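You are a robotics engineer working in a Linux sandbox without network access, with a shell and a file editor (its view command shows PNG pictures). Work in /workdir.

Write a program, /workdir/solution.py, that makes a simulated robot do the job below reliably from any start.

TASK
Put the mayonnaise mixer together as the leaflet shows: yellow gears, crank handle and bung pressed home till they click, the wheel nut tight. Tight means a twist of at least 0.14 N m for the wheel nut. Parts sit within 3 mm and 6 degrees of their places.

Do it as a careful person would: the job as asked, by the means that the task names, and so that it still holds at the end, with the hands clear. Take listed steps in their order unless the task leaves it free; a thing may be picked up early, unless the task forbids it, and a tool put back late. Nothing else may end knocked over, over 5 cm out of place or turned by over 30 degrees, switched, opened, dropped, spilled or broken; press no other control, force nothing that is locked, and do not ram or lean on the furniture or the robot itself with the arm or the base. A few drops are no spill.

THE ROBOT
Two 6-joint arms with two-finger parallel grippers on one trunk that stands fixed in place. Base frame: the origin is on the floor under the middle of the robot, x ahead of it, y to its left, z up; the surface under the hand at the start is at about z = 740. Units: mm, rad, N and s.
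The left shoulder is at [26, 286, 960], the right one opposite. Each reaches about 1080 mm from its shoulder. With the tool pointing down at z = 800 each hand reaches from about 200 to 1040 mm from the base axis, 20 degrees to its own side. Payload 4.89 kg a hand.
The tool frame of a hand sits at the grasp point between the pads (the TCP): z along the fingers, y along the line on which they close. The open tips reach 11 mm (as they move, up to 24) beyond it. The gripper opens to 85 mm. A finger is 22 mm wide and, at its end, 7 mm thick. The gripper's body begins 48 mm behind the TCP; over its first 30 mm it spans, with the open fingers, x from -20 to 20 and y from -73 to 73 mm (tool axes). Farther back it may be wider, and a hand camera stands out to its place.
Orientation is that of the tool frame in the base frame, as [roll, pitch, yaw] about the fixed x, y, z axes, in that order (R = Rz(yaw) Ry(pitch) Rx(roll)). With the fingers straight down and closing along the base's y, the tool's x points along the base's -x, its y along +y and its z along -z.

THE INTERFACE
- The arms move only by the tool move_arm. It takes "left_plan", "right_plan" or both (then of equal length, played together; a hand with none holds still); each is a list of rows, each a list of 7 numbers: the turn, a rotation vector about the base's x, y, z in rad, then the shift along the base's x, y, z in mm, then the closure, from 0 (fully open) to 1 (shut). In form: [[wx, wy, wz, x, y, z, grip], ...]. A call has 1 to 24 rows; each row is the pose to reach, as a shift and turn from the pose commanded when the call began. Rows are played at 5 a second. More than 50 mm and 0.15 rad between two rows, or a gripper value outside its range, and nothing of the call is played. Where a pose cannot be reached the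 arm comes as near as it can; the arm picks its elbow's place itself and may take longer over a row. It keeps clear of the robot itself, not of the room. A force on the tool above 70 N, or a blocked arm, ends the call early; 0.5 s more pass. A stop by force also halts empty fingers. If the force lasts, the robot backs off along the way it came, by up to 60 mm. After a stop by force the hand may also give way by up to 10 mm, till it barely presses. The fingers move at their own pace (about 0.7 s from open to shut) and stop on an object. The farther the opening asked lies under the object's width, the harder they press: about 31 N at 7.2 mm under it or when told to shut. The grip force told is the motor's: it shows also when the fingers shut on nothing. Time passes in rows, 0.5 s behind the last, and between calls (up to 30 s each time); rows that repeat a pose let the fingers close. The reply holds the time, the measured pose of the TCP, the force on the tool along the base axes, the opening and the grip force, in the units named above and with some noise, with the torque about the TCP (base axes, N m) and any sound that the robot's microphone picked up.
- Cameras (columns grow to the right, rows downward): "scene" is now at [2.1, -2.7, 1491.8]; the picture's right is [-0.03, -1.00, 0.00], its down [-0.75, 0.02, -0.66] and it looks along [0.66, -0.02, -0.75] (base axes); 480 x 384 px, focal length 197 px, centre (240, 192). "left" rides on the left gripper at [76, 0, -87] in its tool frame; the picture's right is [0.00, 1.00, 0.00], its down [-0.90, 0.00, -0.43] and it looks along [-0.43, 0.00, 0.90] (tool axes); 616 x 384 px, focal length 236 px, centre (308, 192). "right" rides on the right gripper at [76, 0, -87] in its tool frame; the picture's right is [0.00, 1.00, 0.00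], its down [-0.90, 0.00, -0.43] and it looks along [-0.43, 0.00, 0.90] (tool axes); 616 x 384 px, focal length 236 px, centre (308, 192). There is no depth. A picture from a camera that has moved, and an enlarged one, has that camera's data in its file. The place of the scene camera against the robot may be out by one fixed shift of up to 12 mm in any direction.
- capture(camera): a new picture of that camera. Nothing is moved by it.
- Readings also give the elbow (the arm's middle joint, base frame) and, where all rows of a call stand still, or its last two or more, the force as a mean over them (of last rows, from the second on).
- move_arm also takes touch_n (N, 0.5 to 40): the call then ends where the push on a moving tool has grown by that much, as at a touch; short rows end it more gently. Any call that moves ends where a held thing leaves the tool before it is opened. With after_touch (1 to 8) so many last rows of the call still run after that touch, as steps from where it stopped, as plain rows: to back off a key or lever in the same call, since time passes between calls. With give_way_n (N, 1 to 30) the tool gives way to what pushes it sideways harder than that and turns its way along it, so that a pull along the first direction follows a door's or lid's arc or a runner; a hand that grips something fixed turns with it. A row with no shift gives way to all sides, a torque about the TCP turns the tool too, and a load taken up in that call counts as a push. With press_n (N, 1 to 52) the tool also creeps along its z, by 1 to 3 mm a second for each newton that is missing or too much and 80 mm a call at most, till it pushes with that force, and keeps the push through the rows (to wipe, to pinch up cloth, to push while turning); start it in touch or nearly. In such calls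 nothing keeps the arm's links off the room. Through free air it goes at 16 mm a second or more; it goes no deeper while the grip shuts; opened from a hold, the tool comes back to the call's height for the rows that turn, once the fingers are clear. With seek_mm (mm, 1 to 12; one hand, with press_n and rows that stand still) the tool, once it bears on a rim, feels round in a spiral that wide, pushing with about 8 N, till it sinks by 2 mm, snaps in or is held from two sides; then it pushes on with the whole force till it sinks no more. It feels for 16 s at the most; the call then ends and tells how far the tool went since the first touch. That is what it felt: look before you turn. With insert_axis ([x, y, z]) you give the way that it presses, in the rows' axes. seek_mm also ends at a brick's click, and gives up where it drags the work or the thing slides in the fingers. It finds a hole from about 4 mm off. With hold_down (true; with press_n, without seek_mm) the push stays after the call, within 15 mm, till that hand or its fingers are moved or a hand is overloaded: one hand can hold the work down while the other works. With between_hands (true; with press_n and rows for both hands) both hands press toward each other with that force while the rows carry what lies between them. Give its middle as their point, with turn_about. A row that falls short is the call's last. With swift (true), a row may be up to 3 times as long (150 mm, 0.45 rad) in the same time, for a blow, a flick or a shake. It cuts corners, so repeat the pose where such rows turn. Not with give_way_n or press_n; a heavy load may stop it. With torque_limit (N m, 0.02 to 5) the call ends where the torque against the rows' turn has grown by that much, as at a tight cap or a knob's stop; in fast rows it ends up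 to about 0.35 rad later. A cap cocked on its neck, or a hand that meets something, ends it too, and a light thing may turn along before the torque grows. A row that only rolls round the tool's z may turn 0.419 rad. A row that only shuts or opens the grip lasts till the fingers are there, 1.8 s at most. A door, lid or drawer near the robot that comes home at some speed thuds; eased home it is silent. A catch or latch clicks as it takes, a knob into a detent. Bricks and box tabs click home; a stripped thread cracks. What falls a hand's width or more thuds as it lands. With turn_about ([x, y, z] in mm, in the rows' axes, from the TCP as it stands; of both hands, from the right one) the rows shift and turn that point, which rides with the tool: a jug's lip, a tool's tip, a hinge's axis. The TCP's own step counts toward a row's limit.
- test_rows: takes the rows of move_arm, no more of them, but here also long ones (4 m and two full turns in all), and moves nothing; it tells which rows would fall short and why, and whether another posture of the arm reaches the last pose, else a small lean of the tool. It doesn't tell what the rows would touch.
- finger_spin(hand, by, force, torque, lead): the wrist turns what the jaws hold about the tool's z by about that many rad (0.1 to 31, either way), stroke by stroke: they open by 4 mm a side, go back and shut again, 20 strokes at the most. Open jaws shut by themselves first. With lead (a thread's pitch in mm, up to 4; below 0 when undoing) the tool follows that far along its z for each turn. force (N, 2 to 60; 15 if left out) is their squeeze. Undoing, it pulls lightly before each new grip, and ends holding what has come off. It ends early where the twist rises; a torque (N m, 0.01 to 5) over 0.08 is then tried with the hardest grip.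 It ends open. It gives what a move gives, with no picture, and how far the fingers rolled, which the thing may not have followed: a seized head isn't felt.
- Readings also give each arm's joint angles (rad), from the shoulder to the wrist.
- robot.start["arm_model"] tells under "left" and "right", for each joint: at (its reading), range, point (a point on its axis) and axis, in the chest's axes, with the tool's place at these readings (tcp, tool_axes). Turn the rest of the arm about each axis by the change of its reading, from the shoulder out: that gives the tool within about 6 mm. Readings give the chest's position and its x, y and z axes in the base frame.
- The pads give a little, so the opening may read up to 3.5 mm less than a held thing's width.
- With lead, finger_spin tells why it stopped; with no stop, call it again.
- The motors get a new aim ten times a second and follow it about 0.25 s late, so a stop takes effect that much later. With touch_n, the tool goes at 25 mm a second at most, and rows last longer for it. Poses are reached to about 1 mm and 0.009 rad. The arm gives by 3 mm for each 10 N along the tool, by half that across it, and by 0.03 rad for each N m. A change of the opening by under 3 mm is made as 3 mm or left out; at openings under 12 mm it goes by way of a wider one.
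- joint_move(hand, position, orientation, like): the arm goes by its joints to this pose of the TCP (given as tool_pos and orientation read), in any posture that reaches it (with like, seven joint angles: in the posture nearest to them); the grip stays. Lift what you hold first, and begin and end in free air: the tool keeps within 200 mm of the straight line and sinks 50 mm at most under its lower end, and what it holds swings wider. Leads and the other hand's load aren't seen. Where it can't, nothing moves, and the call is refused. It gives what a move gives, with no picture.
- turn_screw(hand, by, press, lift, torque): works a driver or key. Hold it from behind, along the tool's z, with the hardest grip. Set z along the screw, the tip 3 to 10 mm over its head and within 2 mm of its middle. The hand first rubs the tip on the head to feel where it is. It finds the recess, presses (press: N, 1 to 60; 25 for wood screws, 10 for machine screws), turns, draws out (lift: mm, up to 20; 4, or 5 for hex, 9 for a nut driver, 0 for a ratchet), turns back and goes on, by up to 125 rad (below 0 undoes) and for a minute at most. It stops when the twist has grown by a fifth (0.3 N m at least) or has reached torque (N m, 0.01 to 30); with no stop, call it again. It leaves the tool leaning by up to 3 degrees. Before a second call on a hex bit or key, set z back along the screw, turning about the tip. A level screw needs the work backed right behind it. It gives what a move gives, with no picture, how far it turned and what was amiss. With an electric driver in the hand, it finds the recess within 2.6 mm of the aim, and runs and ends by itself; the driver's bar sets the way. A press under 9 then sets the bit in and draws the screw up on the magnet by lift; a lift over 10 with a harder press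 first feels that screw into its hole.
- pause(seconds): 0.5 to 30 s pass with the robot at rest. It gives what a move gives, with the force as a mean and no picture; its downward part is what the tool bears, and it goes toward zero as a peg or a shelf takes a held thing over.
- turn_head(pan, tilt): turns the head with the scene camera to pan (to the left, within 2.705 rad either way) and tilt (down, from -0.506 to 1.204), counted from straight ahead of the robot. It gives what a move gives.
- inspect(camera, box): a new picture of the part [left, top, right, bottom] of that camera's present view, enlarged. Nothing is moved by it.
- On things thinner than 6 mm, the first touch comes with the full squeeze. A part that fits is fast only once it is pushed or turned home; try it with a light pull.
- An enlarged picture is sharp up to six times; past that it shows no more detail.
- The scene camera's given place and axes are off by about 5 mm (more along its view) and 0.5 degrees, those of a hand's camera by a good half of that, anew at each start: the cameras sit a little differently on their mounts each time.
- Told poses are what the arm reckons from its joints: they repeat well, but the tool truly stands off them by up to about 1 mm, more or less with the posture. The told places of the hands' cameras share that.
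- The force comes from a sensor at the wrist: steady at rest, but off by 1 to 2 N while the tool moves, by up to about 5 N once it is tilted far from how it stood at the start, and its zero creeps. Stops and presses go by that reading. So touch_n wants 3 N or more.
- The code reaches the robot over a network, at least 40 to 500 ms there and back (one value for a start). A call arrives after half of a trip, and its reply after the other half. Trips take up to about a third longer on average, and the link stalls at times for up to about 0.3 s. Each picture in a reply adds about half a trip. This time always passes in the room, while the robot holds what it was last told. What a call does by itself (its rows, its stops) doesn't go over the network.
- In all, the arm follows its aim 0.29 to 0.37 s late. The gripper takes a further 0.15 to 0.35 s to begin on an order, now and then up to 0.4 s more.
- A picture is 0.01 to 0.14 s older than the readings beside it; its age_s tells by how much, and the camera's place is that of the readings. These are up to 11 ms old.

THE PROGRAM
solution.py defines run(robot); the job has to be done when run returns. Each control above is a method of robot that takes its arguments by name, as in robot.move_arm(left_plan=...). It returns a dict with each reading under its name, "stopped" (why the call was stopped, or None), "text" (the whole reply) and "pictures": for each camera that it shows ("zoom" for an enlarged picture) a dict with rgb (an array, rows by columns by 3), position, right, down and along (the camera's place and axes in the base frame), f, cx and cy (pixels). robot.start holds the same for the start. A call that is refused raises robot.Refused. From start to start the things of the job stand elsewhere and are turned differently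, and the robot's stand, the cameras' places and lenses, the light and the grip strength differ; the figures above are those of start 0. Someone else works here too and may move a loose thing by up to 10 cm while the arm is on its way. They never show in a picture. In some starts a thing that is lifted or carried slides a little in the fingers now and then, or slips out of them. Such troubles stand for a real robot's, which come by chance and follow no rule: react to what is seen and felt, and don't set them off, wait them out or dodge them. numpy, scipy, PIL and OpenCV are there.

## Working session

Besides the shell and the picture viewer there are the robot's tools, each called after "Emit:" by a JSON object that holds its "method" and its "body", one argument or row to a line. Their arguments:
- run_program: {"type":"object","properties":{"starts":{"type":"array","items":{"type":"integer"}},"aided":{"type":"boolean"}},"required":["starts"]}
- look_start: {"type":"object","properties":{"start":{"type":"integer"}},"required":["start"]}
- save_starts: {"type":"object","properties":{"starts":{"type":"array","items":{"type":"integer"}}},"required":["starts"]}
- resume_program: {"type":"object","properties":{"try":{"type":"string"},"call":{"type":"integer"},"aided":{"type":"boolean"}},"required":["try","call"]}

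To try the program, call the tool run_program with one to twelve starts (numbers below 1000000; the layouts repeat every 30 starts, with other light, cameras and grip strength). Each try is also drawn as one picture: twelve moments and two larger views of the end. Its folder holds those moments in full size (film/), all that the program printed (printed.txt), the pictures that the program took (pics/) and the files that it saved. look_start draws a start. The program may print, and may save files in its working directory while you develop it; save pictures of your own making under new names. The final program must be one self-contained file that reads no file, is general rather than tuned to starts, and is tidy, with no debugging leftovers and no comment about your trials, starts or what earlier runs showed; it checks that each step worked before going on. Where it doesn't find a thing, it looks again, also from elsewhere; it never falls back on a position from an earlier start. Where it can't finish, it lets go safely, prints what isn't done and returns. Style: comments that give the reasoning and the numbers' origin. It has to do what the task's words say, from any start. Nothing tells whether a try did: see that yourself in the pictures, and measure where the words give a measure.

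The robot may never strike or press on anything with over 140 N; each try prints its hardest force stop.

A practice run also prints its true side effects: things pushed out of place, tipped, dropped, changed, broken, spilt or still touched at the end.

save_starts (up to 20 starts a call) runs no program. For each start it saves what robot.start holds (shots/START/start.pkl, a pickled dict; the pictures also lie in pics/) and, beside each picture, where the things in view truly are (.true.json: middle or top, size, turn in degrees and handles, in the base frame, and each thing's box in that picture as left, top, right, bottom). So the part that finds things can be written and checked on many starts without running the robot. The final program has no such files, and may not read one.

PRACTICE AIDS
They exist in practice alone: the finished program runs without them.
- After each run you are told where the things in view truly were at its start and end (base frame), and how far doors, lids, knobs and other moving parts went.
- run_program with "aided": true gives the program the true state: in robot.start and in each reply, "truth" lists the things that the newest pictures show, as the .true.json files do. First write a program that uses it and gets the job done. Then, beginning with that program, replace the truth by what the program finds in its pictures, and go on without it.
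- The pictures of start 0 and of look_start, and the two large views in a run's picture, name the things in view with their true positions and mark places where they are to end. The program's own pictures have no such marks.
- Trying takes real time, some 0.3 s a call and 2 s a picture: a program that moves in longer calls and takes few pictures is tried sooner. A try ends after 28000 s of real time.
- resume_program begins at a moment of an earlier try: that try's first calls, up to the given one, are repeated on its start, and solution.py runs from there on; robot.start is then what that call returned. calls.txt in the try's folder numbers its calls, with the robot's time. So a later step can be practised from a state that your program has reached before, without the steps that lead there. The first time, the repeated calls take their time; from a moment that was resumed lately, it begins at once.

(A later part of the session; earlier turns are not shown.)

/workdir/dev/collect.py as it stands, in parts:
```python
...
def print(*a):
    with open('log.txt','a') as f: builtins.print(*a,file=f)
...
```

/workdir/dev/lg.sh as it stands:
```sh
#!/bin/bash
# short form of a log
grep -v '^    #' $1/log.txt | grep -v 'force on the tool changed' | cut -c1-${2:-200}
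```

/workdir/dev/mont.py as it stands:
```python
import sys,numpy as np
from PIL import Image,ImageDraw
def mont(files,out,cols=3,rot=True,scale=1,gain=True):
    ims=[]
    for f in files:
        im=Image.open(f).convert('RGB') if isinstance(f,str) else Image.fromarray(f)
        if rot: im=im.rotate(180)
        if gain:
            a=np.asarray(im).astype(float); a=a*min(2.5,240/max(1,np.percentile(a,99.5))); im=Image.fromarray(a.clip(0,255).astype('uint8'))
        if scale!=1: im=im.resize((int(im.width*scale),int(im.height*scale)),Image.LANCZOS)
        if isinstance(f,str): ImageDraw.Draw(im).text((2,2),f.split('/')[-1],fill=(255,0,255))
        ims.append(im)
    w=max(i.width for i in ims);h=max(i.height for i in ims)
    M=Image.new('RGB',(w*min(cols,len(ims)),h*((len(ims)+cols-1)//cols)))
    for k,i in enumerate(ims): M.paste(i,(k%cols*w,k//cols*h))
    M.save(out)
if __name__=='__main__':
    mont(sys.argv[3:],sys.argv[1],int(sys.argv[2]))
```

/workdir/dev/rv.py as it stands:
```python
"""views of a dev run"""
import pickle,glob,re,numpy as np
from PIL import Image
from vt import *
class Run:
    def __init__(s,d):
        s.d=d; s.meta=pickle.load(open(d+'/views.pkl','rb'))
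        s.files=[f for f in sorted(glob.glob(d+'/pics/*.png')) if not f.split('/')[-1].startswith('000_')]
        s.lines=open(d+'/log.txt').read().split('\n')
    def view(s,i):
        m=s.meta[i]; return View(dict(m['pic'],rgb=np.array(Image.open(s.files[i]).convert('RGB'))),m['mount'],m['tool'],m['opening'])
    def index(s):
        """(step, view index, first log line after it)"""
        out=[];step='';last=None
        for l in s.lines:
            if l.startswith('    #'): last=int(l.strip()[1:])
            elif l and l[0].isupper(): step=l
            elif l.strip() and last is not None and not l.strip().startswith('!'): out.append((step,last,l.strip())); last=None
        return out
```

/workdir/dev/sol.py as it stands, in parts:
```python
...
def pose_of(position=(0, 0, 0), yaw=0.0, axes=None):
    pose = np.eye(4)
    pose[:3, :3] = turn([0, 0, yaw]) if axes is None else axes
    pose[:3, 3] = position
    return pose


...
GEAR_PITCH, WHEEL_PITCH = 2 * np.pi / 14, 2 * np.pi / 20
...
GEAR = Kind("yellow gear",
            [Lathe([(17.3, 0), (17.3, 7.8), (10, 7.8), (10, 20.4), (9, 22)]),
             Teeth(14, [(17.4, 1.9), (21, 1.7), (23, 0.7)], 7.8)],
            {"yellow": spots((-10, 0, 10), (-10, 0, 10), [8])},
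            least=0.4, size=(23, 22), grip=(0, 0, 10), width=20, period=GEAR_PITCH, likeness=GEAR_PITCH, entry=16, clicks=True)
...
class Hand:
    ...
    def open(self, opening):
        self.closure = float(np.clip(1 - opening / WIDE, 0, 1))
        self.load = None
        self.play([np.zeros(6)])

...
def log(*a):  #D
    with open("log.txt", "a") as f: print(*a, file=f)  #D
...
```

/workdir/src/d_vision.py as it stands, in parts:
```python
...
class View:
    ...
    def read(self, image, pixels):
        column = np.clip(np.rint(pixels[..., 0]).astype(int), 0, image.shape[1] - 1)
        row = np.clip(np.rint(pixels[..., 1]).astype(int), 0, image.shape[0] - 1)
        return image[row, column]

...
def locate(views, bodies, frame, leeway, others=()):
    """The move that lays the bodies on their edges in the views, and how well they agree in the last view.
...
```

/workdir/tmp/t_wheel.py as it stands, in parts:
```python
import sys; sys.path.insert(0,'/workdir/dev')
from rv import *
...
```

Emit:
{"method": "run_program", "body": {
  "starts": [1,2,4,5,6,7,8,9,10,13,14,31]
}}

```text
start 1: the program ran to its end; ended at 784 s after 355 calls; force stops 0; side effects: none; picture: runs/013_start1/film.png
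truly, at the start (base frame, mm): mixer jar middle [722.0, -90.0, 786.0], turned 30.0 degrees; mixer beater middle [658.0, 387.0, 795.0], turned -99.0 degrees; mixer beater middle [642.0, 288.0, 795.0], turned -99.0 degrees; mixer lid middle [806.0, 303.0, 768.0], turned -99.0 degrees; crank wheel middle [690.0, -283.0, 755.0], turned -86.0 degrees; oil dripper middle [799.0, -265.0, 775.0], turned -86.0 degrees; dripper needle middle [804.0, -335.0, 784.0], turned -86.0 degrees; small gear middle [585.0, -290.0, 755.0], turned -86.0 degrees; small gear middle [592.0, -390.0, 755.0], turned -86.0 degrees; wheel nut middle [695.0, -362.0, 751.0], turned -86.0 degrees; crank handle middle [700.0, -422.0, 760.0], turned -86.0 degrees; lid bung middle [809.0, -405.0, 758.0], turned -86.0 degrees; gear tray middle [699.0, -342.0, 753.0], turned -86.0 degrees; whisk tray middle [747.0, 312.0, 751.0], turned -99.0 degrees
truly, at the end (base frame, mm): mixer jar middle [722.0, -90.0, 786.0], turned 30.0 degrees; mixer beater middle [693.0, -107.0, 807.0], turned -61.0 degrees; mixer beater middle [729.0, -86.0, 807.0], turned -59.0 degrees; mixer lid middle [723.0, -90.0, 850.0], turned 30.0 degrees; crank wheel middle [773.0, -61.0, 853.0], turned 30.0 degrees; oil dripper middle [661.0, -94.0, 859.0], turned -65.0 degrees; dripper needle middle [661.0, -94.0, 874.0], turned -85.0 degrees; small gear middle [693.0, -107.0, 854.0], turned -98.0 degrees; small gear middle [729.0, -86.0, 854.0], turned -59.0 degrees; wheel nut middle [774.0, -61.0, 871.0], turned -82.0 degrees; crank handle middle [793.0, -49.0, 870.0], turned -10.0 degrees; lid bung middle [689.0, -142.0, 844.0], turned -151.0 degrees; gear tray middle [699.0, -342.0, 753.0], turned -86.0 degrees; whisk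 tray middle [747.0, 312.0, 751.0], turned -99.0 degrees

start 2: the program did not end by itself; ended at 334 s after 203 calls; force stops 0; side effects: none; picture: runs/013_start2/film.png
truly, at the start (base frame, mm): mixer jar middle [721.0, -14.0, 786.0], turned -26.0 degrees; mixer beater middle [554.0, 378.0, 795.0], turned -91.0 degrees; mixer beater middle [552.0, 278.0, 795.0], turned -91.0 degrees; mixer lid middle [713.0, 314.0, 768.0], turned -91.0 degrees; crank wheel middle [636.0, -223.0, 755.0], turned -90.0 degrees; oil dripper middle [746.0, -213.0, 775.0], turned -90.0 degrees; dripper needle middle [746.0, -283.0, 784.0], turned -90.0 degrees; small gear middle [531.0, -224.0, 755.0], turned -90.0 degrees; small gear middle [531.0, -324.0, 755.0], turned -90.0 degrees; wheel nut middle [636.0, -303.0, 751.0], turned -90.0 degrees; crank handle middle [637.0, -363.0, 760.0], turned -90.0 degrees; lid bung middle [747.0, -353.0, 758.0], turned -90.0 degrees; whisk tray middle [653.0, 316.0, 751.0], turned -91.0 degrees; gear tray middle [641.0, -283.0, 753.0], turned -90.0 degrees; mixer leaflet middle [948.0, -8.0, 873.0], turned -89.0 degrees
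truly, at the end (base frame, mm): mixer jar middle [721.0, -14.0, 786.0], turned -26.0 degrees; mixer beater middle [728.0, -18.0, 807.0], turned -112.0 degrees; mixer beater middle [690.0, 1.0, 807.0], turned -113.0 degrees; mixer lid middle [720.0, -14.0, 850.0], turned -26.0 degrees; crank wheel middle [636.0, -223.0, 755.0], turned -90.0 degrees; oil dripper middle [746.0, -213.0, 775.0], turned -90.0 degrees; dripper needle middle [746.0, -283.0, 784.0], turned -90.0 degrees; small gear middle [728.0, -18.0, 854.0], turned -119.0 degrees; small gear middle [690.0, 1.0, 854.0], turned -100.0 degrees; wheel nut middle [636.0, -303.0, 751.0], turned -90.0 degrees; crank handle middle [637.0, -363.0, 760.0], turned -90.0 degrees; lid bung middle [747.0, -353.0, 758.0], turned -90.0 degrees; mixer leaflet middle [948.0, -8.0, 873.0], turned -89.0 degrees; gear tray middle [641.0, -283.0, 753.0], turned -90.0 degrees; whisk tray middle [653.0, 316.0, 751.0], turned -91.0 degrees

start 4: the program ran to its end; ended at 823 s after 356 calls; force stops 0; side effects: none; picture: runs/013_start4/film.png
truly, at the start (base frame, mm): mixer jar middle [628.0, 29.0, 786.0], turned 1.0 degrees; mixer beater middle [527.0, 311.0, 795.0], turned -77.0 degrees; mixer beater middle [550.0, 213.0, 795.0], turned -77.0 degrees; mixer lid middle [697.0, 289.0, 768.0], turned -77.0 degrees; crank wheel middle [641.0, -295.0, 755.0], turned -91.0 degrees; oil dripper middle [752.0, -286.0, 775.0], turned -91.0 degrees; dripper needle middle [751.0, -356.0, 784.0], turned -91.0 degrees; small gear middle [536.0, -293.0, 755.0], turned -91.0 degrees; small gear middle [535.0, -393.0, 755.0], turned -91.0 degrees; wheel nut middle [640.0, -375.0, 751.0], turned -91.0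 degrees; crank handle middle [639.0, -435.0, 760.0], turned -91.0 degrees; lid bung middle [750.0, -426.0, 758.0], turned -91.0 degrees; whisk tray middle [638.0, 275.0, 751.0], turned -77.0 degrees; gear tray middle [646.0, -355.0, 753.0], turned -91.0 degrees
truly, at the end (base frame, mm): mixer jar middle [628.0, 29.0, 786.0], turned 1.0 degrees; mixer beater middle [594.0, 28.0, 807.0], turned -89.0 degrees; mixer beater middle [636.0, 29.0, 807.0], turned -88.0 degrees; mixer lid middle [628.0, 29.0, 850.0], turned 1.0 degrees; crank wheel middle [687.0, 30.0, 853.0], turned 1.0 degrees; oil dripper middle [573.0, 56.0, 859.0], turned -114.0 degrees; dripper needle middle [572.0, 56.0, 874.0], turned -90.0 degrees; small gear middle [594.0, 28.0, 854.0], turned -102.0 degrees; small gear middle [636.0, 29.0, 854.0], turned -88.0 degrees; wheel nut middle [687.0, 30.0, 871.0], turned -81.0 degrees; crank handle middle [710.0, 30.0, 870.0], turned -135.0 degrees; lid bung middle [574.0, 0.0, 844.0], turned -65.0 degrees; gear tray middle [646.0, -355.0, 753.0], turned -91.0 degrees; whisk tray middle [638.0, 275.0, 751.0], turned -77.0 degrees

start 5: the program ran to its end; ended at 859 s after 365 calls; force stops 0; side effects: none; picture: runs/013_start5/film.png
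truly, at the start (base frame, mm): mixer jar middle [719.0, 1.0, 786.0], turned -117.0 degrees; mixer beater middle [615.0, 358.0, 795.0], turned -90.0 degrees; mixer beater middle [615.0, 258.0, 795.0], turned -90.0 degrees; mixer lid middle [775.0, 299.0, 768.0], turned -90.0 degrees; crank wheel middle [710.0, -290.0, 755.0], turned -93.0 degrees; oil dripper middle [820.0, -287.0, 775.0], turned -93.0 degrees; dripper needle middle [816.0, -357.0, 784.0], turned -93.0 degrees; small gear middle [605.0, -284.0, 755.0], turned -93.0 degrees; small gear middle [599.0, -384.0, 755.0], turned -93.0 degrees; wheel nut middle [705.0, -370.0, 751.0], turned -93.0 degrees; crank handle middle [702.0, -430.0, 760.0], turned -93.0 degrees; lid bung middle [812.0, -426.0, 758.0], turned -93.0 degrees; gear tray middle [711.0, -351.0, 753.0], turned -93.0 degrees; whisk tray middle [715.0, 299.0, 751.0], turned -90.0 degrees
truly, at the end (base frame, mm): mixer jar middle [719.0, 1.0, 786.0], turned -117.0 degrees; mixer beater middle [734.0, 32.0, 807.0], turned -112.0 degrees; mixer beater middle [715.0, -6.0, 807.0], turned -28.0 degrees; mixer lid middle [719.0, 2.0, 850.0], turned -117.0 degrees; crank wheel middle [693.0, -51.0, 853.0], turned -111.0 degrees; oil dripper middle [768.0, 38.0, 859.0], turned -115.0 degrees; dripper needle middle [768.0, 38.0, 874.0], turned -95.0 degrees; small gear middle [734.0, 32.0, 854.0], turned -87.0 degrees; small gear middle [715.0, -6.0, 854.0], turned -35.0 degrees; wheel nut middle [692.0, -51.0, 871.0], turned -104.0 degrees; crank handle middle [684.0, -72.0, 870.0], turned -79.0 degrees; lid bung middle [719.0, 63.0, 844.0], turned 176.0 degrees; gear tray middle [711.0, -350.0, 753.0], turned -93.0 degrees; whisk tray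 middle [715.0, 299.0, 751.0], turned -90.0 degrees

start 6: the program ran to its end; ended at 810 s after 370 calls; force stops 0; side effects: none; picture: runs/013_start6/film.png
truly, at the start (base frame, mm): mixer jar middle [689.0, 69.0, 786.0], turned 56.0 degrees; mixer beater middle [555.0, 405.0, 795.0], turned -92.0 degrees; mixer beater middle [552.0, 305.0, 795.0], turned -92.0 degrees; mixer lid middle [713.0, 340.0, 768.0], turned -92.0 degrees; crank wheel middle [649.0, -223.0, 755.0], turned -90.0 degrees; oil dripper middle [759.0, -212.0, 775.0], turned -90.0 degrees; dripper needle middle [760.0, -282.0, 784.0], turned -90.0 degrees; small gear middle [544.0, -224.0, 755.0], turned -90.0 degrees; small gear middle [545.0, -324.0, 755.0], turned -90.0 degrees; wheel nut middle [650.0, -303.0, 751.0], turned -90.0 degrees; crank handle middle [650.0, -363.0, 760.0], turned -90.0 degrees; lid bung middle [760.0, -352.0, 758.0], turned -90.0 degrees; whisk tray middle [653.0, 342.0, 751.0], turned -92.0 degrees; gear tray middle [655.0, -283.0, 753.0], turned -90.0 degrees; mixer leaflet middle [941.0, 58.0, 873.0], turned -91.0 degrees
truly, at the end (base frame, mm): mixer jar middle [689.0, 69.0, 786.0], turned 56.0 degrees; mixer beater middle [670.0, 41.0, 807.0], turned -123.0 degrees; mixer beater middle [693.0, 76.0, 807.0], turned -33.0 degrees; mixer lid middle [689.0, 69.0, 850.0], turned 56.0 degrees; crank wheel middle [722.0, 118.0, 853.0], turned 57.0 degrees; oil dripper middle [635.0, 39.0, 859.0], turned -114.0 degrees; dripper needle middle [635.0, 40.0, 874.0], turned -89.0 degrees; small gear middle [670.0, 41.0, 854.0], turned -97.0 degrees; small gear middle [693.0, 76.0, 854.0], turned -35.0 degrees; wheel nut middle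 [722.0, 118.0, 871.0], turned -81.0 degrees; crank handle middle [734.0, 137.0, 870.0], turned -1.0 degrees; lid bung middle [682.0, 8.0, 844.0], turned 171.0 degrees; whisk tray middle [653.0, 342.0, 751.0], turned -92.0 degrees; gear tray middle [655.0, -283.0, 753.0], turned -90.0 degrees

start 7: the program ran to its end; ended at 757 s after 354 calls; force stops 0; side effects: none; picture: runs/013_start7/film.png
truly, at the start (base frame, mm): mixer jar middle [567.0, 58.0, 786.0], turned 155.0 degrees; mixer beater middle [486.0, 381.0, 795.0], turned -80.0 degrees; mixer beater middle [502.0, 283.0, 795.0], turned -80.0 degrees; mixer lid middle [653.0, 349.0, 768.0], turned -80.0 degrees; crank wheel middle [603.0, -222.0, 755.0], turned -92.0 degrees; oil dripper middle [713.0, -216.0, 775.0], turned -92.0 degrees; dripper needle middle [711.0, -286.0, 784.0], turned -92.0 degrees; small gear middle [498.0, -218.0, 755.0], turned -92.0 degrees; small gear middle [494.0, -318.0, 755.0], turned -92.0 degrees; wheel nut middle [600.0, -302.0, 751.0], turned -92.0 degrees; crank handle middle [598.0, -362.0, 760.0], turned -92.0 degrees; gear tray middle [606.0, -282.0, 753.0], turned -92.0 degrees; whisk tray middle [594.0, 339.0, 751.0], turned -80.0 degrees; mixer leaflet middle [893.0, -15.0, 873.0], turned -89.0 degrees
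truly, at the end (base frame, mm): mixer jar middle [567.0, 58.0, 786.0], turned 155.0 degrees; mixer beater middle [598.0, 44.0, 807.0], turned -116.0 degrees; mixer beater middle [560.0, 62.0, 807.0], turned -114.0 degrees; mixer lid middle [567.0, 58.0, 850.0], turned 155.0 degrees; crank wheel middle [514.0, 82.0, 853.0], turned 155.0 degrees; oil dripper middle [605.0, 9.0, 859.0], turned -117.0 degrees; dripper needle middle [605.0, 9.0, 874.0], turned -97.0 degrees; small gear middle [560.0, 62.0, 854.0], turned -115.0 degrees; small gear middle [598.0, 44.0, 854.0], turned -102.0 degrees; wheel nut middle [513.0, 83.0, 871.0], turned -83.0 degrees; crank handle middle [493.0, 92.0, 870.0], turned -157.0 degrees; lid bung middle [629.0, 61.0, 844.0], turned -92.0 degrees; whisk tray middle [594.0, 339.0, 751.0], turned -80.0 degrees; gear tray middle [606.0, -282.0, 753.0], turned -92.0 degrees

start 8: the program ran to its end; ended at 772 s after 365 calls; force stops 0; side effects: none; picture: runs/013_start8/film.png
truly, at the start (base frame, mm): mixer jar middle [643.0, 109.0, 786.0], turned -42.0 degrees; mixer beater middle [542.0, 496.0, 795.0], turned -92.0 degrees; mixer beater middle [538.0, 396.0, 795.0], turned -92.0 degrees; mixer lid middle [700.0, 430.0, 768.0], turned -92.0 degrees; crank wheel middle [593.0, -122.0, 755.0], turned -92.0 degrees; oil dripper middle [703.0, -116.0, 775.0], turned -92.0 degrees; dripper needle middle [701.0, -186.0, 784.0], turned -92.0 degrees; small gear middle [488.0, -118.0, 755.0], turned -92.0 degrees; small gear middle [484.0, -218.0, 755.0], turned -92.0 degrees; wheel nut middle [590.0, -202.0, 751.0], turned -92.0 degrees; crank handle middle [588.0, -262.0, 760.0], turned -92.0 degrees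; lid bung middle [698.0, -256.0, 758.0], turned -92.0 degrees; gear tray middle [596.0, -182.0, 753.0], turned -92.0 degrees; whisk tray middle [640.0, 432.0, 751.0], turned -92.0 degrees; mixer leaflet middle [888.0, 52.0, 873.0], turned -88.0 degrees
truly, at the end (base frame, mm): mixer jar middle [643.0, 109.0, 786.0], turned -42.0 degrees; mixer beater middle [648.0, 104.0, 807.0], turned -133.0 degrees; mixer beater middle [617.0, 132.0, 807.0], turned -132.0 degrees; mixer lid middle [642.0, 109.0, 850.0], turned -42.0 degrees; crank wheel middle [685.0, 69.0, 853.0], turned -41.0 degrees; oil dripper middle [620.0, 167.0, 859.0], turned -119.0 degrees; dripper needle middle [621.0, 167.0, 874.0], turned -94.0 degrees; small gear middle [648.0, 104.0, 854.0], turned -132.0 degrees; small gear middle [617.0, 132.0, 854.0], turned -94.0 degrees; wheel nut middle [685.0, 69.0, 871.0], turned -89.0 degrees; crank handle middle [702.0, 54.0, 870.0], turned -165.0 degrees; lid bung middle [582.0, 126.0, 844.0], turned -115.0 degrees; whisk tray middle [640.0, 432.0, 751.0], turned -92.0 degrees; gear tray middle [596.0, -182.0, 753.0], turned -92.0 degrees

start 9: the program ran to its end; ended at 935 s after 396 calls; force stops 0; side effects: none; picture: runs/013_start9/film.png
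truly, at the start (base frame, mm): mixer jar middle [585.0, 46.0, 786.0], turned 72.0 degrees; mixer beater middle [559.0, 477.0, 795.0], turned -85.0 degrees; mixer beater middle [567.0, 378.0, 795.0], turned -85.0 degrees; mixer lid middle [723.0, 430.0, 768.0], turned -85.0 degrees; crank wheel middle [623.0, -232.0, 755.0], turned -93.0 degrees; oil dripper middle [733.0, -228.0, 775.0], turned -93.0 degrees; dripper needle middle [729.0, -298.0, 784.0], turned -93.0 degrees; small gear middle [518.0, -225.0, 755.0], turned -93.0 degrees; small gear middle [512.0, -325.0, 755.0], turned -93.0 degrees; wheel nut middle [618.0, -311.0, 751.0], turned -93.0 degrees; crank handle middle [615.0, -371.0, 760.0], turned -93.0 degrees; lid bung middle [725.0, -368.0, 758.0], turned -93.0 degrees; gear tray middle [624.0, -292.0, 753.0], turned -93.0 degrees; whisk tray middle [664.0, 426.0, 751.0], turned -85.0 degrees; mixer leaflet middle [877.0, 64.0, 873.0], turned -89.0 degrees
truly, at the end (base frame, mm): mixer jar middle [585.0, 47.0, 786.0], turned 72.0 degrees; mixer beater middle [587.0, 54.0, 807.0], turned -17.0 degrees; mixer beater middle [575.0, 14.0, 807.0], turned -108.0 degrees; mixer lid middle [585.0, 47.0, 850.0], turned 72.0 degrees; crank wheel middle [603.0, 103.0, 853.0], turned 70.0 degrees; oil dripper middle [542.0, 3.0, 859.0], turned -117.0 degrees; dripper needle middle [542.0, 3.0, 874.0], turned -96.0 degrees; small gear middle [587.0, 54.0, 854.0], turned -18.0 degrees; small gear middle [575.0, 14.0, 854.0], turned -82.0 degrees; wheel nut middle [603.0, 103.0, 871.0], turned -82.0 degrees; crank handle middle [611.0, 124.0, 870.0], turned -58.0 degrees; lid bung middle [595.0, -14.0, 844.0], turned -176.0 degrees; whisk tray middle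 [664.0, 426.0, 751.0], turned -85.0 degrees; gear tray middle [624.0, -292.0, 753.0], turned -93.0 degrees

start 10: the program ran to its end; ended at 834 s after 381 calls; force stops 0; side effects: none; picture: runs/013_start10/film.png
truly, at the start (base frame, mm): mixer jar middle [615.0, -2.0, 786.0], turned -118.0 degrees; mixer beater middle [488.0, 434.0, 795.0], turned -84.0 degrees; mixer beater middle [498.0, 334.0, 795.0], turned -84.0 degrees; mixer lid middle [653.0, 390.0, 768.0], turned -84.0 degrees; crank wheel middle [605.0, -184.0, 755.0], turned -90.0 degrees; oil dripper middle [715.0, -173.0, 775.0], turned -89.0 degrees; dripper needle middle [716.0, -243.0, 784.0], turned -90.0 degrees; small gear middle [500.0, -185.0, 755.0], turned -90.0 degrees; small gear middle [501.0, -285.0, 755.0], turned -90.0 degrees; wheel nut middle [606.0, -264.0, 751.0], turned -90.0 degrees; crank handle middle [607.0, -324.0, 760.0], turned -90.0 degrees; lid bung middle [717.0, -313.0, 758.0], turned -90.0 degrees; gear tray middle [611.0, -244.0, 753.0], turned -90.0 degrees; whisk tray middle [593.0, 384.0, 751.0], turned -84.0 degrees; mixer leaflet middle [899.0, 74.0, 873.0], turned -89.0 degrees
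truly, at the end (base frame, mm): mixer jar middle [616.0, -2.0, 786.0], turned -118.0 degrees; mixer beater middle [632.0, 28.0, 807.0], turned -118.0 degrees; mixer beater middle [612.0, -9.0, 807.0], turned -29.0 degrees; mixer lid middle [616.0, -1.0, 850.0], turned -118.0 degrees; crank wheel middle [588.0, -53.0, 853.0], turned -119.0 degrees; oil dripper middle [667.0, 34.0, 859.0], turned -62.0 degrees; dripper needle middle [667.0, 35.0, 874.0], turned -87.0 degrees; small gear middle [612.0, -9.0, 854.0], turned -28.0 degrees; small gear middle [632.0, 28.0, 854.0], turned -92.0 degrees; wheel nut middle [588.0, -53.0, 871.0], turned -83.0 degrees; crank handle middle [577.0, -73.0, 870.0], turned 7.0 degrees; lid bung middle [617.0, 60.0, 844.0], turned 177.0 degrees; whisk tray middle [593.0, 384.0, 751.0], turned -84.0 degrees; gear tray middle [611.0, -244.0, 753.0], turned -90.0 degrees

start 13: the program ran to its end; ended at 747 s after 355 calls; force stops 0; side effects: none; picture: runs/013_start13/film.png
truly, at the start (base frame, mm): mixer jar middle [753.0, -32.0, 786.0], turned 35.0 degrees; mixer beater middle [610.0, 368.0, 795.0], turned -101.0 degrees; mixer beater middle [591.0, 270.0, 795.0], turned -101.0 degrees; mixer lid middle [756.0, 279.0, 768.0], turned -101.0 degrees; crank wheel middle [707.0, -304.0, 755.0], turned -93.0 degrees; oil dripper middle [818.0, -300.0, 775.0], turned -93.0 degrees; dripper needle middle [814.0, -370.0, 784.0], turned -93.0 degrees; small gear middle [602.0, -298.0, 755.0], turned -93.0 degrees; small gear middle [597.0, -398.0, 755.0], turned -93.0 degrees; wheel nut middle [703.0, -384.0, 751.0], turned -93.0 degrees; crank handle middle [700.0, -444.0, 760.0], turned -93.0 degrees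; lid bung middle [810.0, -440.0, 758.0], turned -93.0 degrees; whisk tray middle [697.0, 290.0, 751.0], turned -101.0 degrees; gear tray middle [709.0, -364.0, 753.0], turned -93.0 degrees; mixer leaflet middle [994.0, -41.0, 873.0], turned -90.0 degrees
truly, at the end (base frame, mm): mixer jar middle [753.0, -32.0, 786.0], turned 35.0 degrees; mixer beater middle [760.0, -27.0, 807.0], turned -57.0 degrees; mixer beater middle [725.0, -51.0, 807.0], turned -145.0 degrees; mixer lid middle [753.0, -32.0, 850.0], turned 35.0 degrees; crank wheel middle [801.0, 1.0, 853.0], turned 34.0 degrees; oil dripper middle [691.0, -40.0, 859.0], turned -114.0 degrees; dripper needle middle [691.0, -41.0, 874.0], turned -94.0 degrees; small gear middle [725.0, -51.0, 854.0], turned -94.0 degrees; small gear middle [760.0, -27.0, 854.0], turned -55.0 degrees; wheel nut middle [801.0, 1.0, 871.0], turned -84.0 degrees; crank handle middle [820.0, 14.0, 870.0], turned -104.0 degrees; lid bung middle [723.0, -86.0, 844.0], turned -34.0 degrees; gear tray middle [709.0, -364.0, 753.0], turned -93.0 degrees; whisk tray middle [697.0, 290.0, 751.0], turned -101.0 degrees

start 14: the program ran to its end; ended at 851 s after 354 calls; force stops 0; side effects: none; picture: runs/013_start14/film.png
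truly, at the start (base frame, mm): mixer jar middle [637.0, 47.0, 786.0], turned 24.0 degrees; mixer beater middle [549.0, 458.0, 795.0], turned -104.0 degrees; mixer beater middle [524.0, 361.0, 795.0], turned -104.0 degrees; mixer lid middle [688.0, 360.0, 768.0], turned -104.0 degrees; crank wheel middle [591.0, -205.0, 755.0], turned -83.0 degrees; oil dripper middle [699.0, -181.0, 775.0], turned -83.0 degrees; dripper needle middle [708.0, -251.0, 784.0], turned -83.0 degrees; small gear middle [487.0, -218.0, 755.0], turned -83.0 degrees; small gear middle [499.0, -317.0, 755.0], turned -83.0 degrees; wheel nut middle [601.0, -284.0, 751.0], turned -83.0 degrees; crank handle middle [608.0, -344.0, 760.0], turned -83.0 degrees; lid bung middle [716.0, -320.0, 758.0], turned -83.0 degrees; whisk tray middle [630.0, 375.0, 751.0], turned -104.0 degrees; gear tray middle [603.0, -264.0, 753.0], turned -83.0 degrees; mixer leaflet middle [888.0, -7.0, 873.0], turned -90.0 degrees
truly, at the end (base frame, mm): mixer jar middle [637.0, 47.0, 786.0], turned 24.0 degrees; mixer beater middle [606.0, 32.0, 807.0], turned -64.0 degrees; mixer beater middle [644.0, 50.0, 807.0], turned -66.0 degrees; mixer lid middle [637.0, 46.0, 850.0], turned 24.0 degrees; crank wheel middle [691.0, 70.0, 853.0], turned 22.0 degrees; oil dripper middle [575.0, 49.0, 859.0], turned -64.0 degrees; dripper needle middle [576.0, 49.0, 874.0], turned -84.0 degrees; small gear middle [644.0, 50.0, 854.0], turned -66.0 degrees; small gear middle [606.0, 32.0, 854.0], turned -77.0 degrees; wheel nut middle [691.0, 71.0, 871.0], turned -84.0 degrees; crank handle middle [712.0, 79.0, 870.0], turned -25.0 degrees; lid bung middle [598.0, -2.0, 844.0], turned 21.0 degrees; whisk tray middle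 [630.0, 375.0, 751.0], turned -104.0 degrees; gear tray middle [603.0, -264.0, 753.0], turned -83.0 degrees

start 31: the program did not end by itself; ended at 332 s after 206 calls; force stops 0; side effects: none; picture: runs/013_start31/film.png
truly, at the start (base frame, mm): mixer jar middle [722.0, -90.0, 786.0], turned 30.0 degrees; mixer beater middle [658.0, 387.0, 795.0], turned -99.0 degrees; mixer beater middle [642.0, 288.0, 795.0], turned -99.0 degrees; mixer lid middle [806.0, 303.0, 768.0], turned -99.0 degrees; crank wheel middle [690.0, -283.0, 755.0], turned -86.0 degrees; oil dripper middle [799.0, -265.0, 775.0], turned -86.0 degrees; dripper needle middle [804.0, -335.0, 784.0], turned -86.0 degrees; small gear middle [585.0, -290.0, 755.0], turned -86.0 degrees; small gear middle [592.0, -390.0, 755.0], turned -86.0 degrees; wheel nut middle [695.0, -363.0, 751.0], turned -86.0 degrees; crank handle middle [699.0, -423.0, 760.0], turned -86.0 degrees; lid bung middle [809.0, -405.0, 758.0], turned -86.0 degrees; gear tray middle [699.0, -342.0, 753.0], turned -86.0 degrees; whisk tray middle [747.0, 312.0, 751.0], turned -99.0 degrees
truly, at the end (base frame, mm): mixer jar middle [722.0, -90.0, 786.0], turned 30.0 degrees; mixer beater middle [693.0, -107.0, 807.0], turned -59.0 degrees; mixer beater middle [729.0, -86.0, 807.0], turned -61.0 degrees; mixer lid middle [722.0, -91.0, 850.0], turned 30.0 degrees; crank wheel middle [690.0, -283.0, 755.0], turned -86.0 degrees; oil dripper middle [799.0, -265.0, 775.0], turned -86.0 degrees; dripper needle middle [804.0, -335.0, 784.0], turned -86.0 degrees; small gear middle [693.0, -107.0, 854.0], turned -91.0 degrees; small gear middle [729.0, -86.0, 854.0], turned -67.0 degrees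; wheel nut middle [695.0, -363.0, 751.0], turned -86.0 degrees; crank handle middle [699.0, -423.0, 760.0], turned -86.0 degrees; lid bung middle [809.0, -405.0, 758.0], turned -86.0 degrees; mixer leaflet middle [993.0, -75.0, 873.0], turned -90.0 degrees; gear tray middle [699.0, -342.0, 753.0], turned -86.0 degrees; whisk tray middle [747.0, 312.0, 751.0], turned -99.0 degrees
```

```bash
cd /workdir; tail -15 runs/013_start2/printed.txt; tail -5 runs/013_start2/log.txt; tail -15 runs/013_start31/printed.txt; tail -5 runs/013_start31/log.txt; ls runs/013_start2; tail -3 runs/013_start2/calls.txt | cut -c1-200
```

```text
  touch yellow gear 11.5 [2.1, -0.6, -1.2]
    ! right  ['heard: snap'] [727.  -17.1 875.4] 19.9 t 322.3
  press 24 -1.0 True [-0.7, -1.3, 22.6]
    #59
  mixer 0.65 [ 0.08 -0.05] 0.22
  touch yellow gear 1.1 [-0.6, -0.6, 1.7]
    ! right  ['heard: snap'] [730.3 -86.  875. ] 19.9 t 327.2
  press 24 -0.8 True [-0.5, -1.1, 23.5]
    #71
  mixer 0.69 [ 0.12 -0.16] -0.09
calls.txt
film
film.png
log.txt
pics
printed.txt
solution.py
201 332.4 s move_arm
202 333.6 s move_arm
203 333.8 s inspect
```

```bash
cd /workdir && for d in runs/013_start*; do echo "== $d"; grep -v '^    #' $d/log.txt | awk '/^[A-Z]/{step=$0} /MISS|SLID|NOCLICK|NOTINPLACE|NOTTIGHT|SLIPPED|BUMPED|WIDTH|    ! /{ if ($0 !~ /heard: snap|twist at the wrist/) print step ":" $0}' | cut -c1-220; done
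```

```text
== runs/013_start1
== runs/013_start10
SECOND BEATER:  grip 0.53 0.61 [ 0.57 -0.77  0.01  0.37  0.03  0.39] [ 0.19 -0.64  0.63  0.11 -0.28  0.57] SLID
== runs/013_start13
== runs/013_start14
== runs/013_start2
SECOND GEAR:  MISS
SECOND GEAR:  grip 0.62 0.72 [-0.27  0.1  -0.01 -0.13  0.09  0.29] [ 0.28  0.06  0.29 -0.14  3.13  0.16] SLID
== runs/013_start31
FIRST BEATER:  grip 0.53 0.73 [-0.02  0.6   0.   -0.28 -0.01 -0.09] [-0.16  0.72  3.96 -0.33 -0.69  0.19] SLID
== runs/013_start4
== runs/013_start5
== runs/013_start6
== runs/013_start7
== runs/013_start8
== runs/013_start9
CRANK WHEEL:  grip 0.27 0.39 [ 0.1  -0.24  0.02 -0.31 -0.02  0.74] [-0.66 -0.45  2.29  0.02  1.05  0.14] SLID
```

```bash
cd /workdir && free -m; cat /sys/fs/cgroup/memory.max /sys/fs/cgroup/memory.events /sys/fs/cgroup/memory.peak 2>/dev/null; cat > tmp/t_mem.py <<'E'
import sys; sys.path.insert(0,'/workdir/dev')
from rv import *
import tracemalloc, resource
r=Run('/workdir/runs/013_start1')
for step,i,l in r.index():
    if step=='SECOND GEAR': last=i
v=r.view(last)
pose=pose_of((729,-86,843),np.radians(-59))
tracemalloc.start(); t=time.time()
m,s=locate([v],[(GEAR.solids,pose)],pose,(1.2,1.2,8,.08,.08,GEAR_PITCH/2))
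print(s,time.time()-t,tracemalloc.get_traced_memory()[1]/1e6,resource.getrusage(0).ru_maxrss/1e3)
E
python tmp/t_mem.py
```

```text
               total        used        free      shared  buff/cache   available
Mem:            3984         344        3600          13         263        3640
Swap:              0           0           0
0.6342657374433214 1.0587477684020996 414.611466 536.692
```

```bash
cd /workdir && grep -n -A60 'FIRST GEAR' runs/013_start2/log.txt | cut -c1-150 | head -64; ls runs/013_start2/pics/*.png | tail -14
```

```text
103:FIRST GEAR
104-    #45
105-  confirm yellow gear 0.74 [ 0.17  0.31 -0.  ] -12.7 
106-    #46
107-  pre 0.66 [-0.07  0.05] -12.8 heading 0.04 off [ 0.26  0.55 -0.04]
108-    #47
109-  gripped 0.67 19.9 [-0.01  0.5  33.29] 32.7
110-    #48
111-  mixer 0.73 [-0.82  0.59] -0.02
112-  refine beater 0.49 [ 0.25 -0.17] 2.0
113-    #49
114-  grip 0.71 0.71 [-0.22  0.13  0.    0.07 -0.02 -0.11] [-0.8   0.15  0.63  0.04 -0.21 -0.16] 
115-  mixer 0.66 [ 0.94 -0.47] 0.05
116-  aim (0, 0) miss [ 0.39 -0.1 ] tilt 0.22 heading -0.19
117-  touch yellow gear 1.0 [0.2, 0.5, 0.4]
118-    ! right  ['heard: snap'] [691.1   0.9 875.3] 19.9 t 254.8
119-  press 24 -1.0 True [-1.0, -1.2, 23.1]
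120-    #50
121-  mixer 0.66 [-1.12 -0.13] -0.1
122-  result yellow gear 0.68 [ 0.64 -0.12  0.82] tilt 0.9 yaw -0.0 t 259.5
123-  refine yellow gear 0.7 [ 1.14 -0.19] -0.0
124-SECOND GEAR
125-    #51
126-  confirm yellow gear 0.72 [0.25 0.34 0.  ] -12.7 
127-    #52
128-  pre 0.63 [-0.2   0.18] -12.7 heading 0.04 off [ 0.36  0.22 -0.44]
129-    #53
130-  gripped 0.68 19.9 [ 0.21  0.29 33.09] 32.8
131-    #54
132-  mixer 0.7 [ 0.16 -0.02] -0.07
133-  refine beater 0.35 [-0.15  0.13] -0.0
134-  refine yellow gear 0.74 [-0.  0.] 0.1
135-    #55
136-  grip 0.72 0.72 [ 0.05  0.13  0.01 -0.02 -0.03 -0.04] [-0.22  0.14  0.3  -0.02 -0.21 -0.08] 
137-  mixer 0.54 [0.25 0.09] -0.0
138-  aim (0, 0) miss [-0.2   0.35] tilt 0.46 heading -0.42
139-  touch yellow gear 7.6 [0.6, 0.2, 0.9]
140-  press 24 5.5 False [5.2, -0.5, 22.2]
141-  press 28 5.3 False [5.0, -0.6, 26.8]
142-  MISS
143-    #56
144-  mixer 0.6 [-0.21  0.01] -0.02
145-  refine beater 0.41 [ 0.29 -0.07] 6.2
146-  refine yellow gear 0.74 [-0.07  0.06] 2.6
147-    #57
148-  grip 0.62 0.72 [-0.27  0.1  -0.01 -0.13  0.09  0.29] [ 0.28  0.06  0.29 -0.14  3.13  0.16] SLID
149-  mixer 0.5 [0.   0.03] -0.03
150-    #58
151-  grip 0.72 0.72 [-0.1  -0.02  0.   -0.05  0.    0.01] [-0.26 -0.02  0.24 -0.05  0.03  0.03] 
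152-  mixer 0.49 [-0.06 -0.17] 0.11
153-  aim (0, 0) miss [-1.38 -0.01] tilt 0.43 heading -0.47
154-  touch yellow gear 11.5 [2.1, -0.6, -1.2]
155-    ! right  ['heard: snap'] [727.  -17.1 875.4] 19.9 t 322.3
156-  press 24 -1.0 True [-0.7, -1.3, 22.6]
157-    #59
158-  mixer 0.65 [ 0.08 -0.05] 0.22
runs/013_start2/pics/164_zoom.png
runs/013_start2/pics/166_zoom.png
runs/013_start2/pics/171_zoom.png
runs/013_start2/pics/175_zoom.png
runs/013_start2/pics/186_zoom.png
runs/013_start2/pics/189_zoom.png
runs/013_start2/pics/195_zoom.png
runs/013_start2/pics/197_zoom.png
runs/013_start2/pics/202_zoom.png
runs/013_start2/pics/206_zoom.png
runs/013_start2/pics/219_zoom.png
runs/013_start2/pics/222_zoom.png
runs/013_start2/pics/225_zoom.png
runs/013_start2/pics/236_zoom.png
```

```bash
cd /workdir && python - <<'E'
import sys; sys.path.insert(0,'dev')
from mont import mont
P='runs/013_start2/pics/%s_zoom.png'
mont([P%n for n in ('202','206','219','222')],'tmp/m.png',cols=2,scale=1,gain=1.5)
E
```

```text
(no output)
```

View /workdir/tmp/m.png

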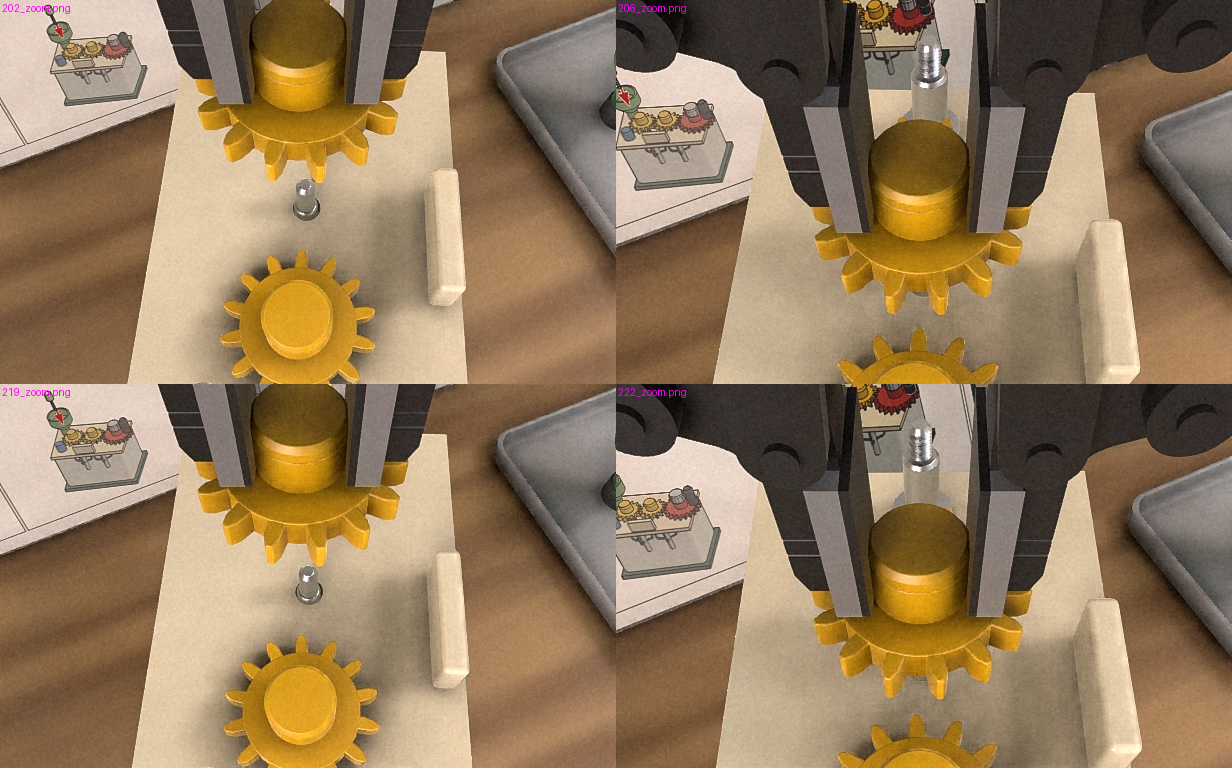

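```bash
cd /workdir && cat > dev/stats.py <<'E'
import sys,glob,re,collections,numpy as np
np.set_printoptions(precision=2,suppress=True,linewidth=220)
D=collections.defaultdict(lambda:collections.defaultdict(list))
for pat in sys.argv[1:]:
  for d in sorted(glob.glob(f'/workdir/runs/{pat}_start*')):
    step='';seq=None;prev=''
    try: L=open(d+'/log.txt').read().split('\n')
    except: continue
    for l in L:
        if l.startswith('    #') or not l.strip() or l.startswith('    !'): continue
        if l[0].isupper(): step=l.replace('FIRST ','').replace('SECOND ',''); continue
        w=l.split(); num=[float(x) for x in re.findall(r'-?\d+\.?\d*(?:e-?\d+)?',l)]
        if w[0]=='touch': seq=[num[0]]; D[step]['touch'].append(seq)
        elif w[0]=='press': seq.append(num[1])
        elif w[0] in('confirm','pre','gripped','result'): D[step or 'JAR'][w[0]].append(num[0]); 
        elif w[0]=='grip': D[step]['grip'].append(max(num[:2])); D[step]['gripgain'].append(num[1]-num[0])
        elif w[0]=='mixer': D[step]['mixer_'+('line' if prev=='grip' else 'res' if prev in('touch','press','spin') else 'sight')].append(num[0])
        elif w[0]=='calib': D['CALIB']['misfit'].append(num[-1])
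        if w[0]=='result': D[step]['res_dz'].append(num[3]); D[step]['res_tilt'].append(num[4])
        prev=w[0]
for s,d in D.items():
    print(s, ' '.join('>'.join('%.1f'%x for x in q) for q in d.pop('touch',[])))
    print('    ',' | '.join(f"{k} {min(v):.2f}..{max(v):.2f}" for k,v in d.items()))
E
python dev/stats.py 013
```

```text
CALIB 
     misfit 0.17..0.26
JAR 
     confirm 0.59..0.72
BEATER -0.0 0.4 0.2 -0.2 0.1 0.1 0.3 -0.0 0.0 -0.2 0.8 0.4 0.1 0.0 -0.2 0.1 -0.1 -0.1 0.2 -0.1 -0.2 0.3 0.0 0.1
     confirm 0.42..0.61 | pre 0.52..0.70 | gripped 0.50..0.70 | mixer_sight 0.46..0.72 | grip 0.57..0.73 | gripgain -0.02..0.20 | mixer_line 0.49..0.77 | mixer_res 0.46..0.68 | result 0.57..0.74 | res_dz -0.30..1.92 | res_tilt 0.00..0.50
LID 4.5>-0.4 4.9>0.7 -0.1 5.0>-0.1 4.3>-0.2 0.0 0.3 -0.3 0.7 4.7>1.2 1.4>-0.1 3.9>-0.4
     confirm 0.11..0.93 | pre 0.08..0.95 | gripped 0.67..0.95 | mixer_sight 0.43..0.51 | grip 0.67..0.94 | gripgain -0.01..0.01 | mixer_line 0.04..0.42 | mixer_res 0.52..0.71 | result 0.74..0.91 | res_dz -0.39..0.22 | res_tilt 0.10..0.40
GEAR 1.3>-0.4 0.9>-0.5 1.0>-0.4 0.5>-0.9 0.5>-1.1 1.1>-0.7 1.1>-1.2 0.7>-1.8 1.0>-1.0 7.6>5.5>5.3 11.5>-1.0 0.8>-1.3 1.1>-0.8 0.8>-0.8 1.1>-0.4 1.0>-1.6 1.0>-0.7 1.2>-0.5 1.2>-0.4 0.8>-0.8 1.1>-0.4 1.0>-1.2 1.2>-1.8 0.8>-1.9 1.0>-0.8
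     confirm 0.71..0.76 | pre 0.61..0.70 | gripped 0.63..0.73 | mixer_sight 0.60..0.86 | grip 0.44..0.72 | gripgain -0.02..0.10 | mixer_line 0.49..0.83 | mixer_res 0.60..0.91 | result 0.63..0.73 | res_dz -0.67..0.82 | res_tilt 0.10..0.90
CRANK WHEEL 0.6 0.3 0.5 0.2 0.3 0.5 0.6 0.3 0.4 0.5
     confirm 0.71..0.75 | pre 0.64..0.72 | gripped 0.65..0.70 | mixer_sight 0.62..0.76 | grip 0.38..0.66 | gripgain -0.01..0.12 | mixer_line 0.63..0.77 | mixer_res 0.65..0.75 | result 0.58..0.68 | res_dz 0.07..0.74 | res_tilt 0.20..0.50
WHEEL NUT -0.2 -0.2 -0.5 -0.1 -0.1 0.0 0.1 0.0 0.1 0.2
     confirm 0.42..0.60 | pre 0.59..0.78 | gripped 0.58..0.75 | mixer_sight 0.60..0.71 | grip 0.67..0.80 | gripgain -0.01..0.01 | mixer_line 0.61..0.78 | mixer_res 0.53..0.67 | result 0.62..0.80 | res_dz -1.33..1.31 | res_tilt 0.20..1.70
CRANK HANDLE 0.4>-1.9 0.4>-1.5 0.3>-2.1 0.2>-3.6 0.4>-1.7 0.4>-2.3 0.4>-2.0 0.0>-1.8 0.3>-5.0 -0.2>-7.8
     confirm 0.76..0.86 | pre 0.79..0.86 | gripped 0.63..0.73 | mixer_sight 0.54..0.72 | grip 0.65..0.75 | gripgain -0.01..0.01 | mixer_line 0.63..0.72 | mixer_res 0.55..0.69 | result 0.68..0.76 | res_dz -0.83..0.66 | res_tilt 0.10..1.00
BUNG 4.2>-0.9 4.4>-1.0 4.8>-0.8 4.1>-1.5 4.3>-0.9 8.3>0.4 8.8>-0.8 4.2>-1.0 4.7>-1.1 8.7>-0.7
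     confirm 0.84..0.90 | pre 0.85..0.90 | gripped 0.69..0.77 | mixer_sight 0.58..0.74 | grip 0.63..0.79 | gripgain -0.03..0.02 | mixer_line 0.60..0.79 | mixer_res 0.54..0.75 | result 0.83..0.91 | res_dz -0.38..0.88 | res_tilt 0.20..1.30
DRIPPER -0.5 -0.5 -0.6 -0.5 -0.5 -0.3 -0.1 -0.3 -0.5 -0.5
     confirm 0.86..0.94 | pre 0.85..0.89 | gripped 0.82..0.88 | mixer_sight 0.62..0.81 | grip 0.81..0.88 | gripgain -0.02..0.03 | mixer_line 0.55..0.82 | mixer_res 0.61..0.77 | result 0.90..0.95 | res_dz -1.63..-0.43 | res_tilt 0.10..0.60
NEEDLE 0.2 0.2 -0.1 -0.1 -0.1 -0.2 -0.2 -0.2 -0.1 -0.1
     confirm 0.61..0.79 | pre 0.71..0.80 | gripped 0.57..0.71 | mixer_sight 0.71..0.81 | grip 0.69..0.77 | gripgain 0.00..0.02 | mixer_line 0.70..0.84 | mixer_res 0.68..0.79 | result 0.79..0.86 | res_dz 0.38..1.48 | res_tilt 0.10..0.40
```

```bash
cd /workdir && dev/lg.sh runs/013_start5 130 | sed -n '/FIRST GEAR/,/WHEEL NUT/p'; dev/lg.sh runs/013_start14 130 | sed -n '/^LID/,/calib/p'
```

```text
FIRST GEAR
  confirm yellow gear 0.71 [0.05 0.04 0.  ] 9.9 
  pre 0.61 [ 0.21 -0.06] 10.0 heading -0.0 off [-0.11 -0.15  0.16]
  gripped 0.67 20.0 [-0.12  0.62 33.69] 26.9
  mixer 0.68 [-0.01  0.16] 0.14
  refine beater 0.59 [-0.1   0.11] 0.0
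  grip 0.64 0.65 [-0.05 -0.08  0.01  0.04  0.    0.07] [-0.29 -0.1   0.4   0.03  0.05  0.1 ] 
  mixer 0.73 [0.16 0.03] -0.22
  aim (0, 0) miss [ 0.63 -0.07] tilt 0.04 heading 0.03
  touch yellow gear 1.0 [0.5, 0.1, 1.9]
    ! right  ['heard: snap'] [734.5  32.1 875.1] 20.0 t 302.3
  press 24 -1.6 True [-0.4, -1.1, 24.3]
  mixer 0.71 [0.22 0.01] -0.13
  result yellow gear 0.67 [0.11 0.41 0.23] tilt 0.6 yaw -0.6 t 307.9
  refine yellow gear 0.67 [0.32 0.4 ] -0.7
SECOND GEAR
  confirm yellow gear 0.71 [-0.48 -0.31  0.  ] 9.9 
  pre 0.63 [0.17 0.24] 10.0 heading -0.0 off [ 0.28 -0.25 -0.44]
  gripped 0.65 20.0 [ 0.2   0.54 33.  ] 26.5
  mixer 0.69 [-0.37 -0.01] -0.16
  refine beater 0.44 [-0.06  0.12] 1.8
  refine yellow gear 0.0 [0. 0.] 0.0
  grip 0.44 0.47 [-0.75  0.17 -0.02  0.08 -0.02 -0.41] [-1.57  0.12  0.65  0.2  -0.75 -0.72] 
  mixer 0.67 [-0.28 -0.29] 0.01
  aim (0, 0) miss [-0.56  0.36] tilt 0.17 heading 1.17
  touch yellow gear 1.0 [0.0, 0.2, 1.2]
    ! right  ['heard: snap'] [716.3  -4.7 875.3] 19.6 t 360.9
  press 24 -0.7 True [-3.3, -2.5, 23.7]
  mixer 0.6 [ 0.26 -0.1 ] 0.34
  result yellow gear 0.68 [-0.58 -0.27 -0.13] tilt 0.4 yaw -8.5 t 366.9
  refine yellow gear 0.66 [-0.57 -0.25] -8.5
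CRANK WHEEL
  confirm crank wheel 0.73 [ 0.15 -0.82 -0.  ] -92.9 [0.56 0.67]
  pre 0.67 [-0.15 -0.16] -93.0 heading 1.17 off [ 0.11  0.11 -0.6 ]
  gripped 0.66 21.6 [ 0.07  0.62 32.89] 26.9
  mixer 0.74 [0.24 0.4 ] -0.32
  refine lid 0.73 [-0.01  0.07] 0.0
  refine yellow gear 0.0 [0. 0.] 0.0
  grip 0.63 0.64 [ 0.25  0.01  0.03 -0.06 -0.    0.09] [-0.13  0.02  0.59 -0.01 -0.19  0.09] 
  mixer 0.63 [-0.14 -0.1 ] 0.07
  aim (0, 0) miss [ 0.56 -0.59] tilt 0.22 heading 0.85
  touch crank wheel 0.5 [0.5, 0.4, 1.7]
  mixer 0.65 [-0.41 -0.49] -0.32
  result crank wheel 0.58 [-0.11  0.14  0.56] tilt 0.4 yaw 0.0 t 418.6
  refine crank wheel 0.61 [0.   0.25] 0.1
  wheel turn -111.3 0.5483792986454475 0.4438925472874649
WHEEL NUT
LID
  confirm lid 0.93 [ 0.17  0.19 -0.  ] -104.3 [0.24 0.72]
  pre 0.94 [ 0.24 -0.13] -104.3 heading -1.82 off [ 0.14  0.32 -0.5 ]
  gripped 0.95 8.1 [-1.9  44.16 40.33] 34.1
  mixer 0.51 [0.07 0.17] -0.07
  refine beater 0.55 [0.   0.01] -0.5
  refine beater 0.58 [-0.24  0.09] -0.1
  grip 0.93 0.94 [ 0.89 -0.19  0.14  0.16  0.09 -0.09] [ 0.94 -0.21  0.25  0.04  0.14 -0.02] 
  mixer 0.08 [-0.88  2.02] 0.77
  aim (0, 0) miss [ 0.12 -0.25] tilt 0.08 heading 0.43
  touch lid 5.0 [0.0, 0.5, -2.0]
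  press 10 -0.1 False [-1.8, 0.7, 8.5]
  mixer 0.61 [ 0.05 -0.68] -0.18
  result lid 0.87 [-0.08  0.01 -0.  ] tilt 0.4 yaw 0.1 t 215.5
  refine lid 0.86 [-0.03  0.04] 0.0
calib right [-1.92  3.11  5.48] [-3.68 -1.33 -0.44] [ 0.31 -0.95] 0.26
```

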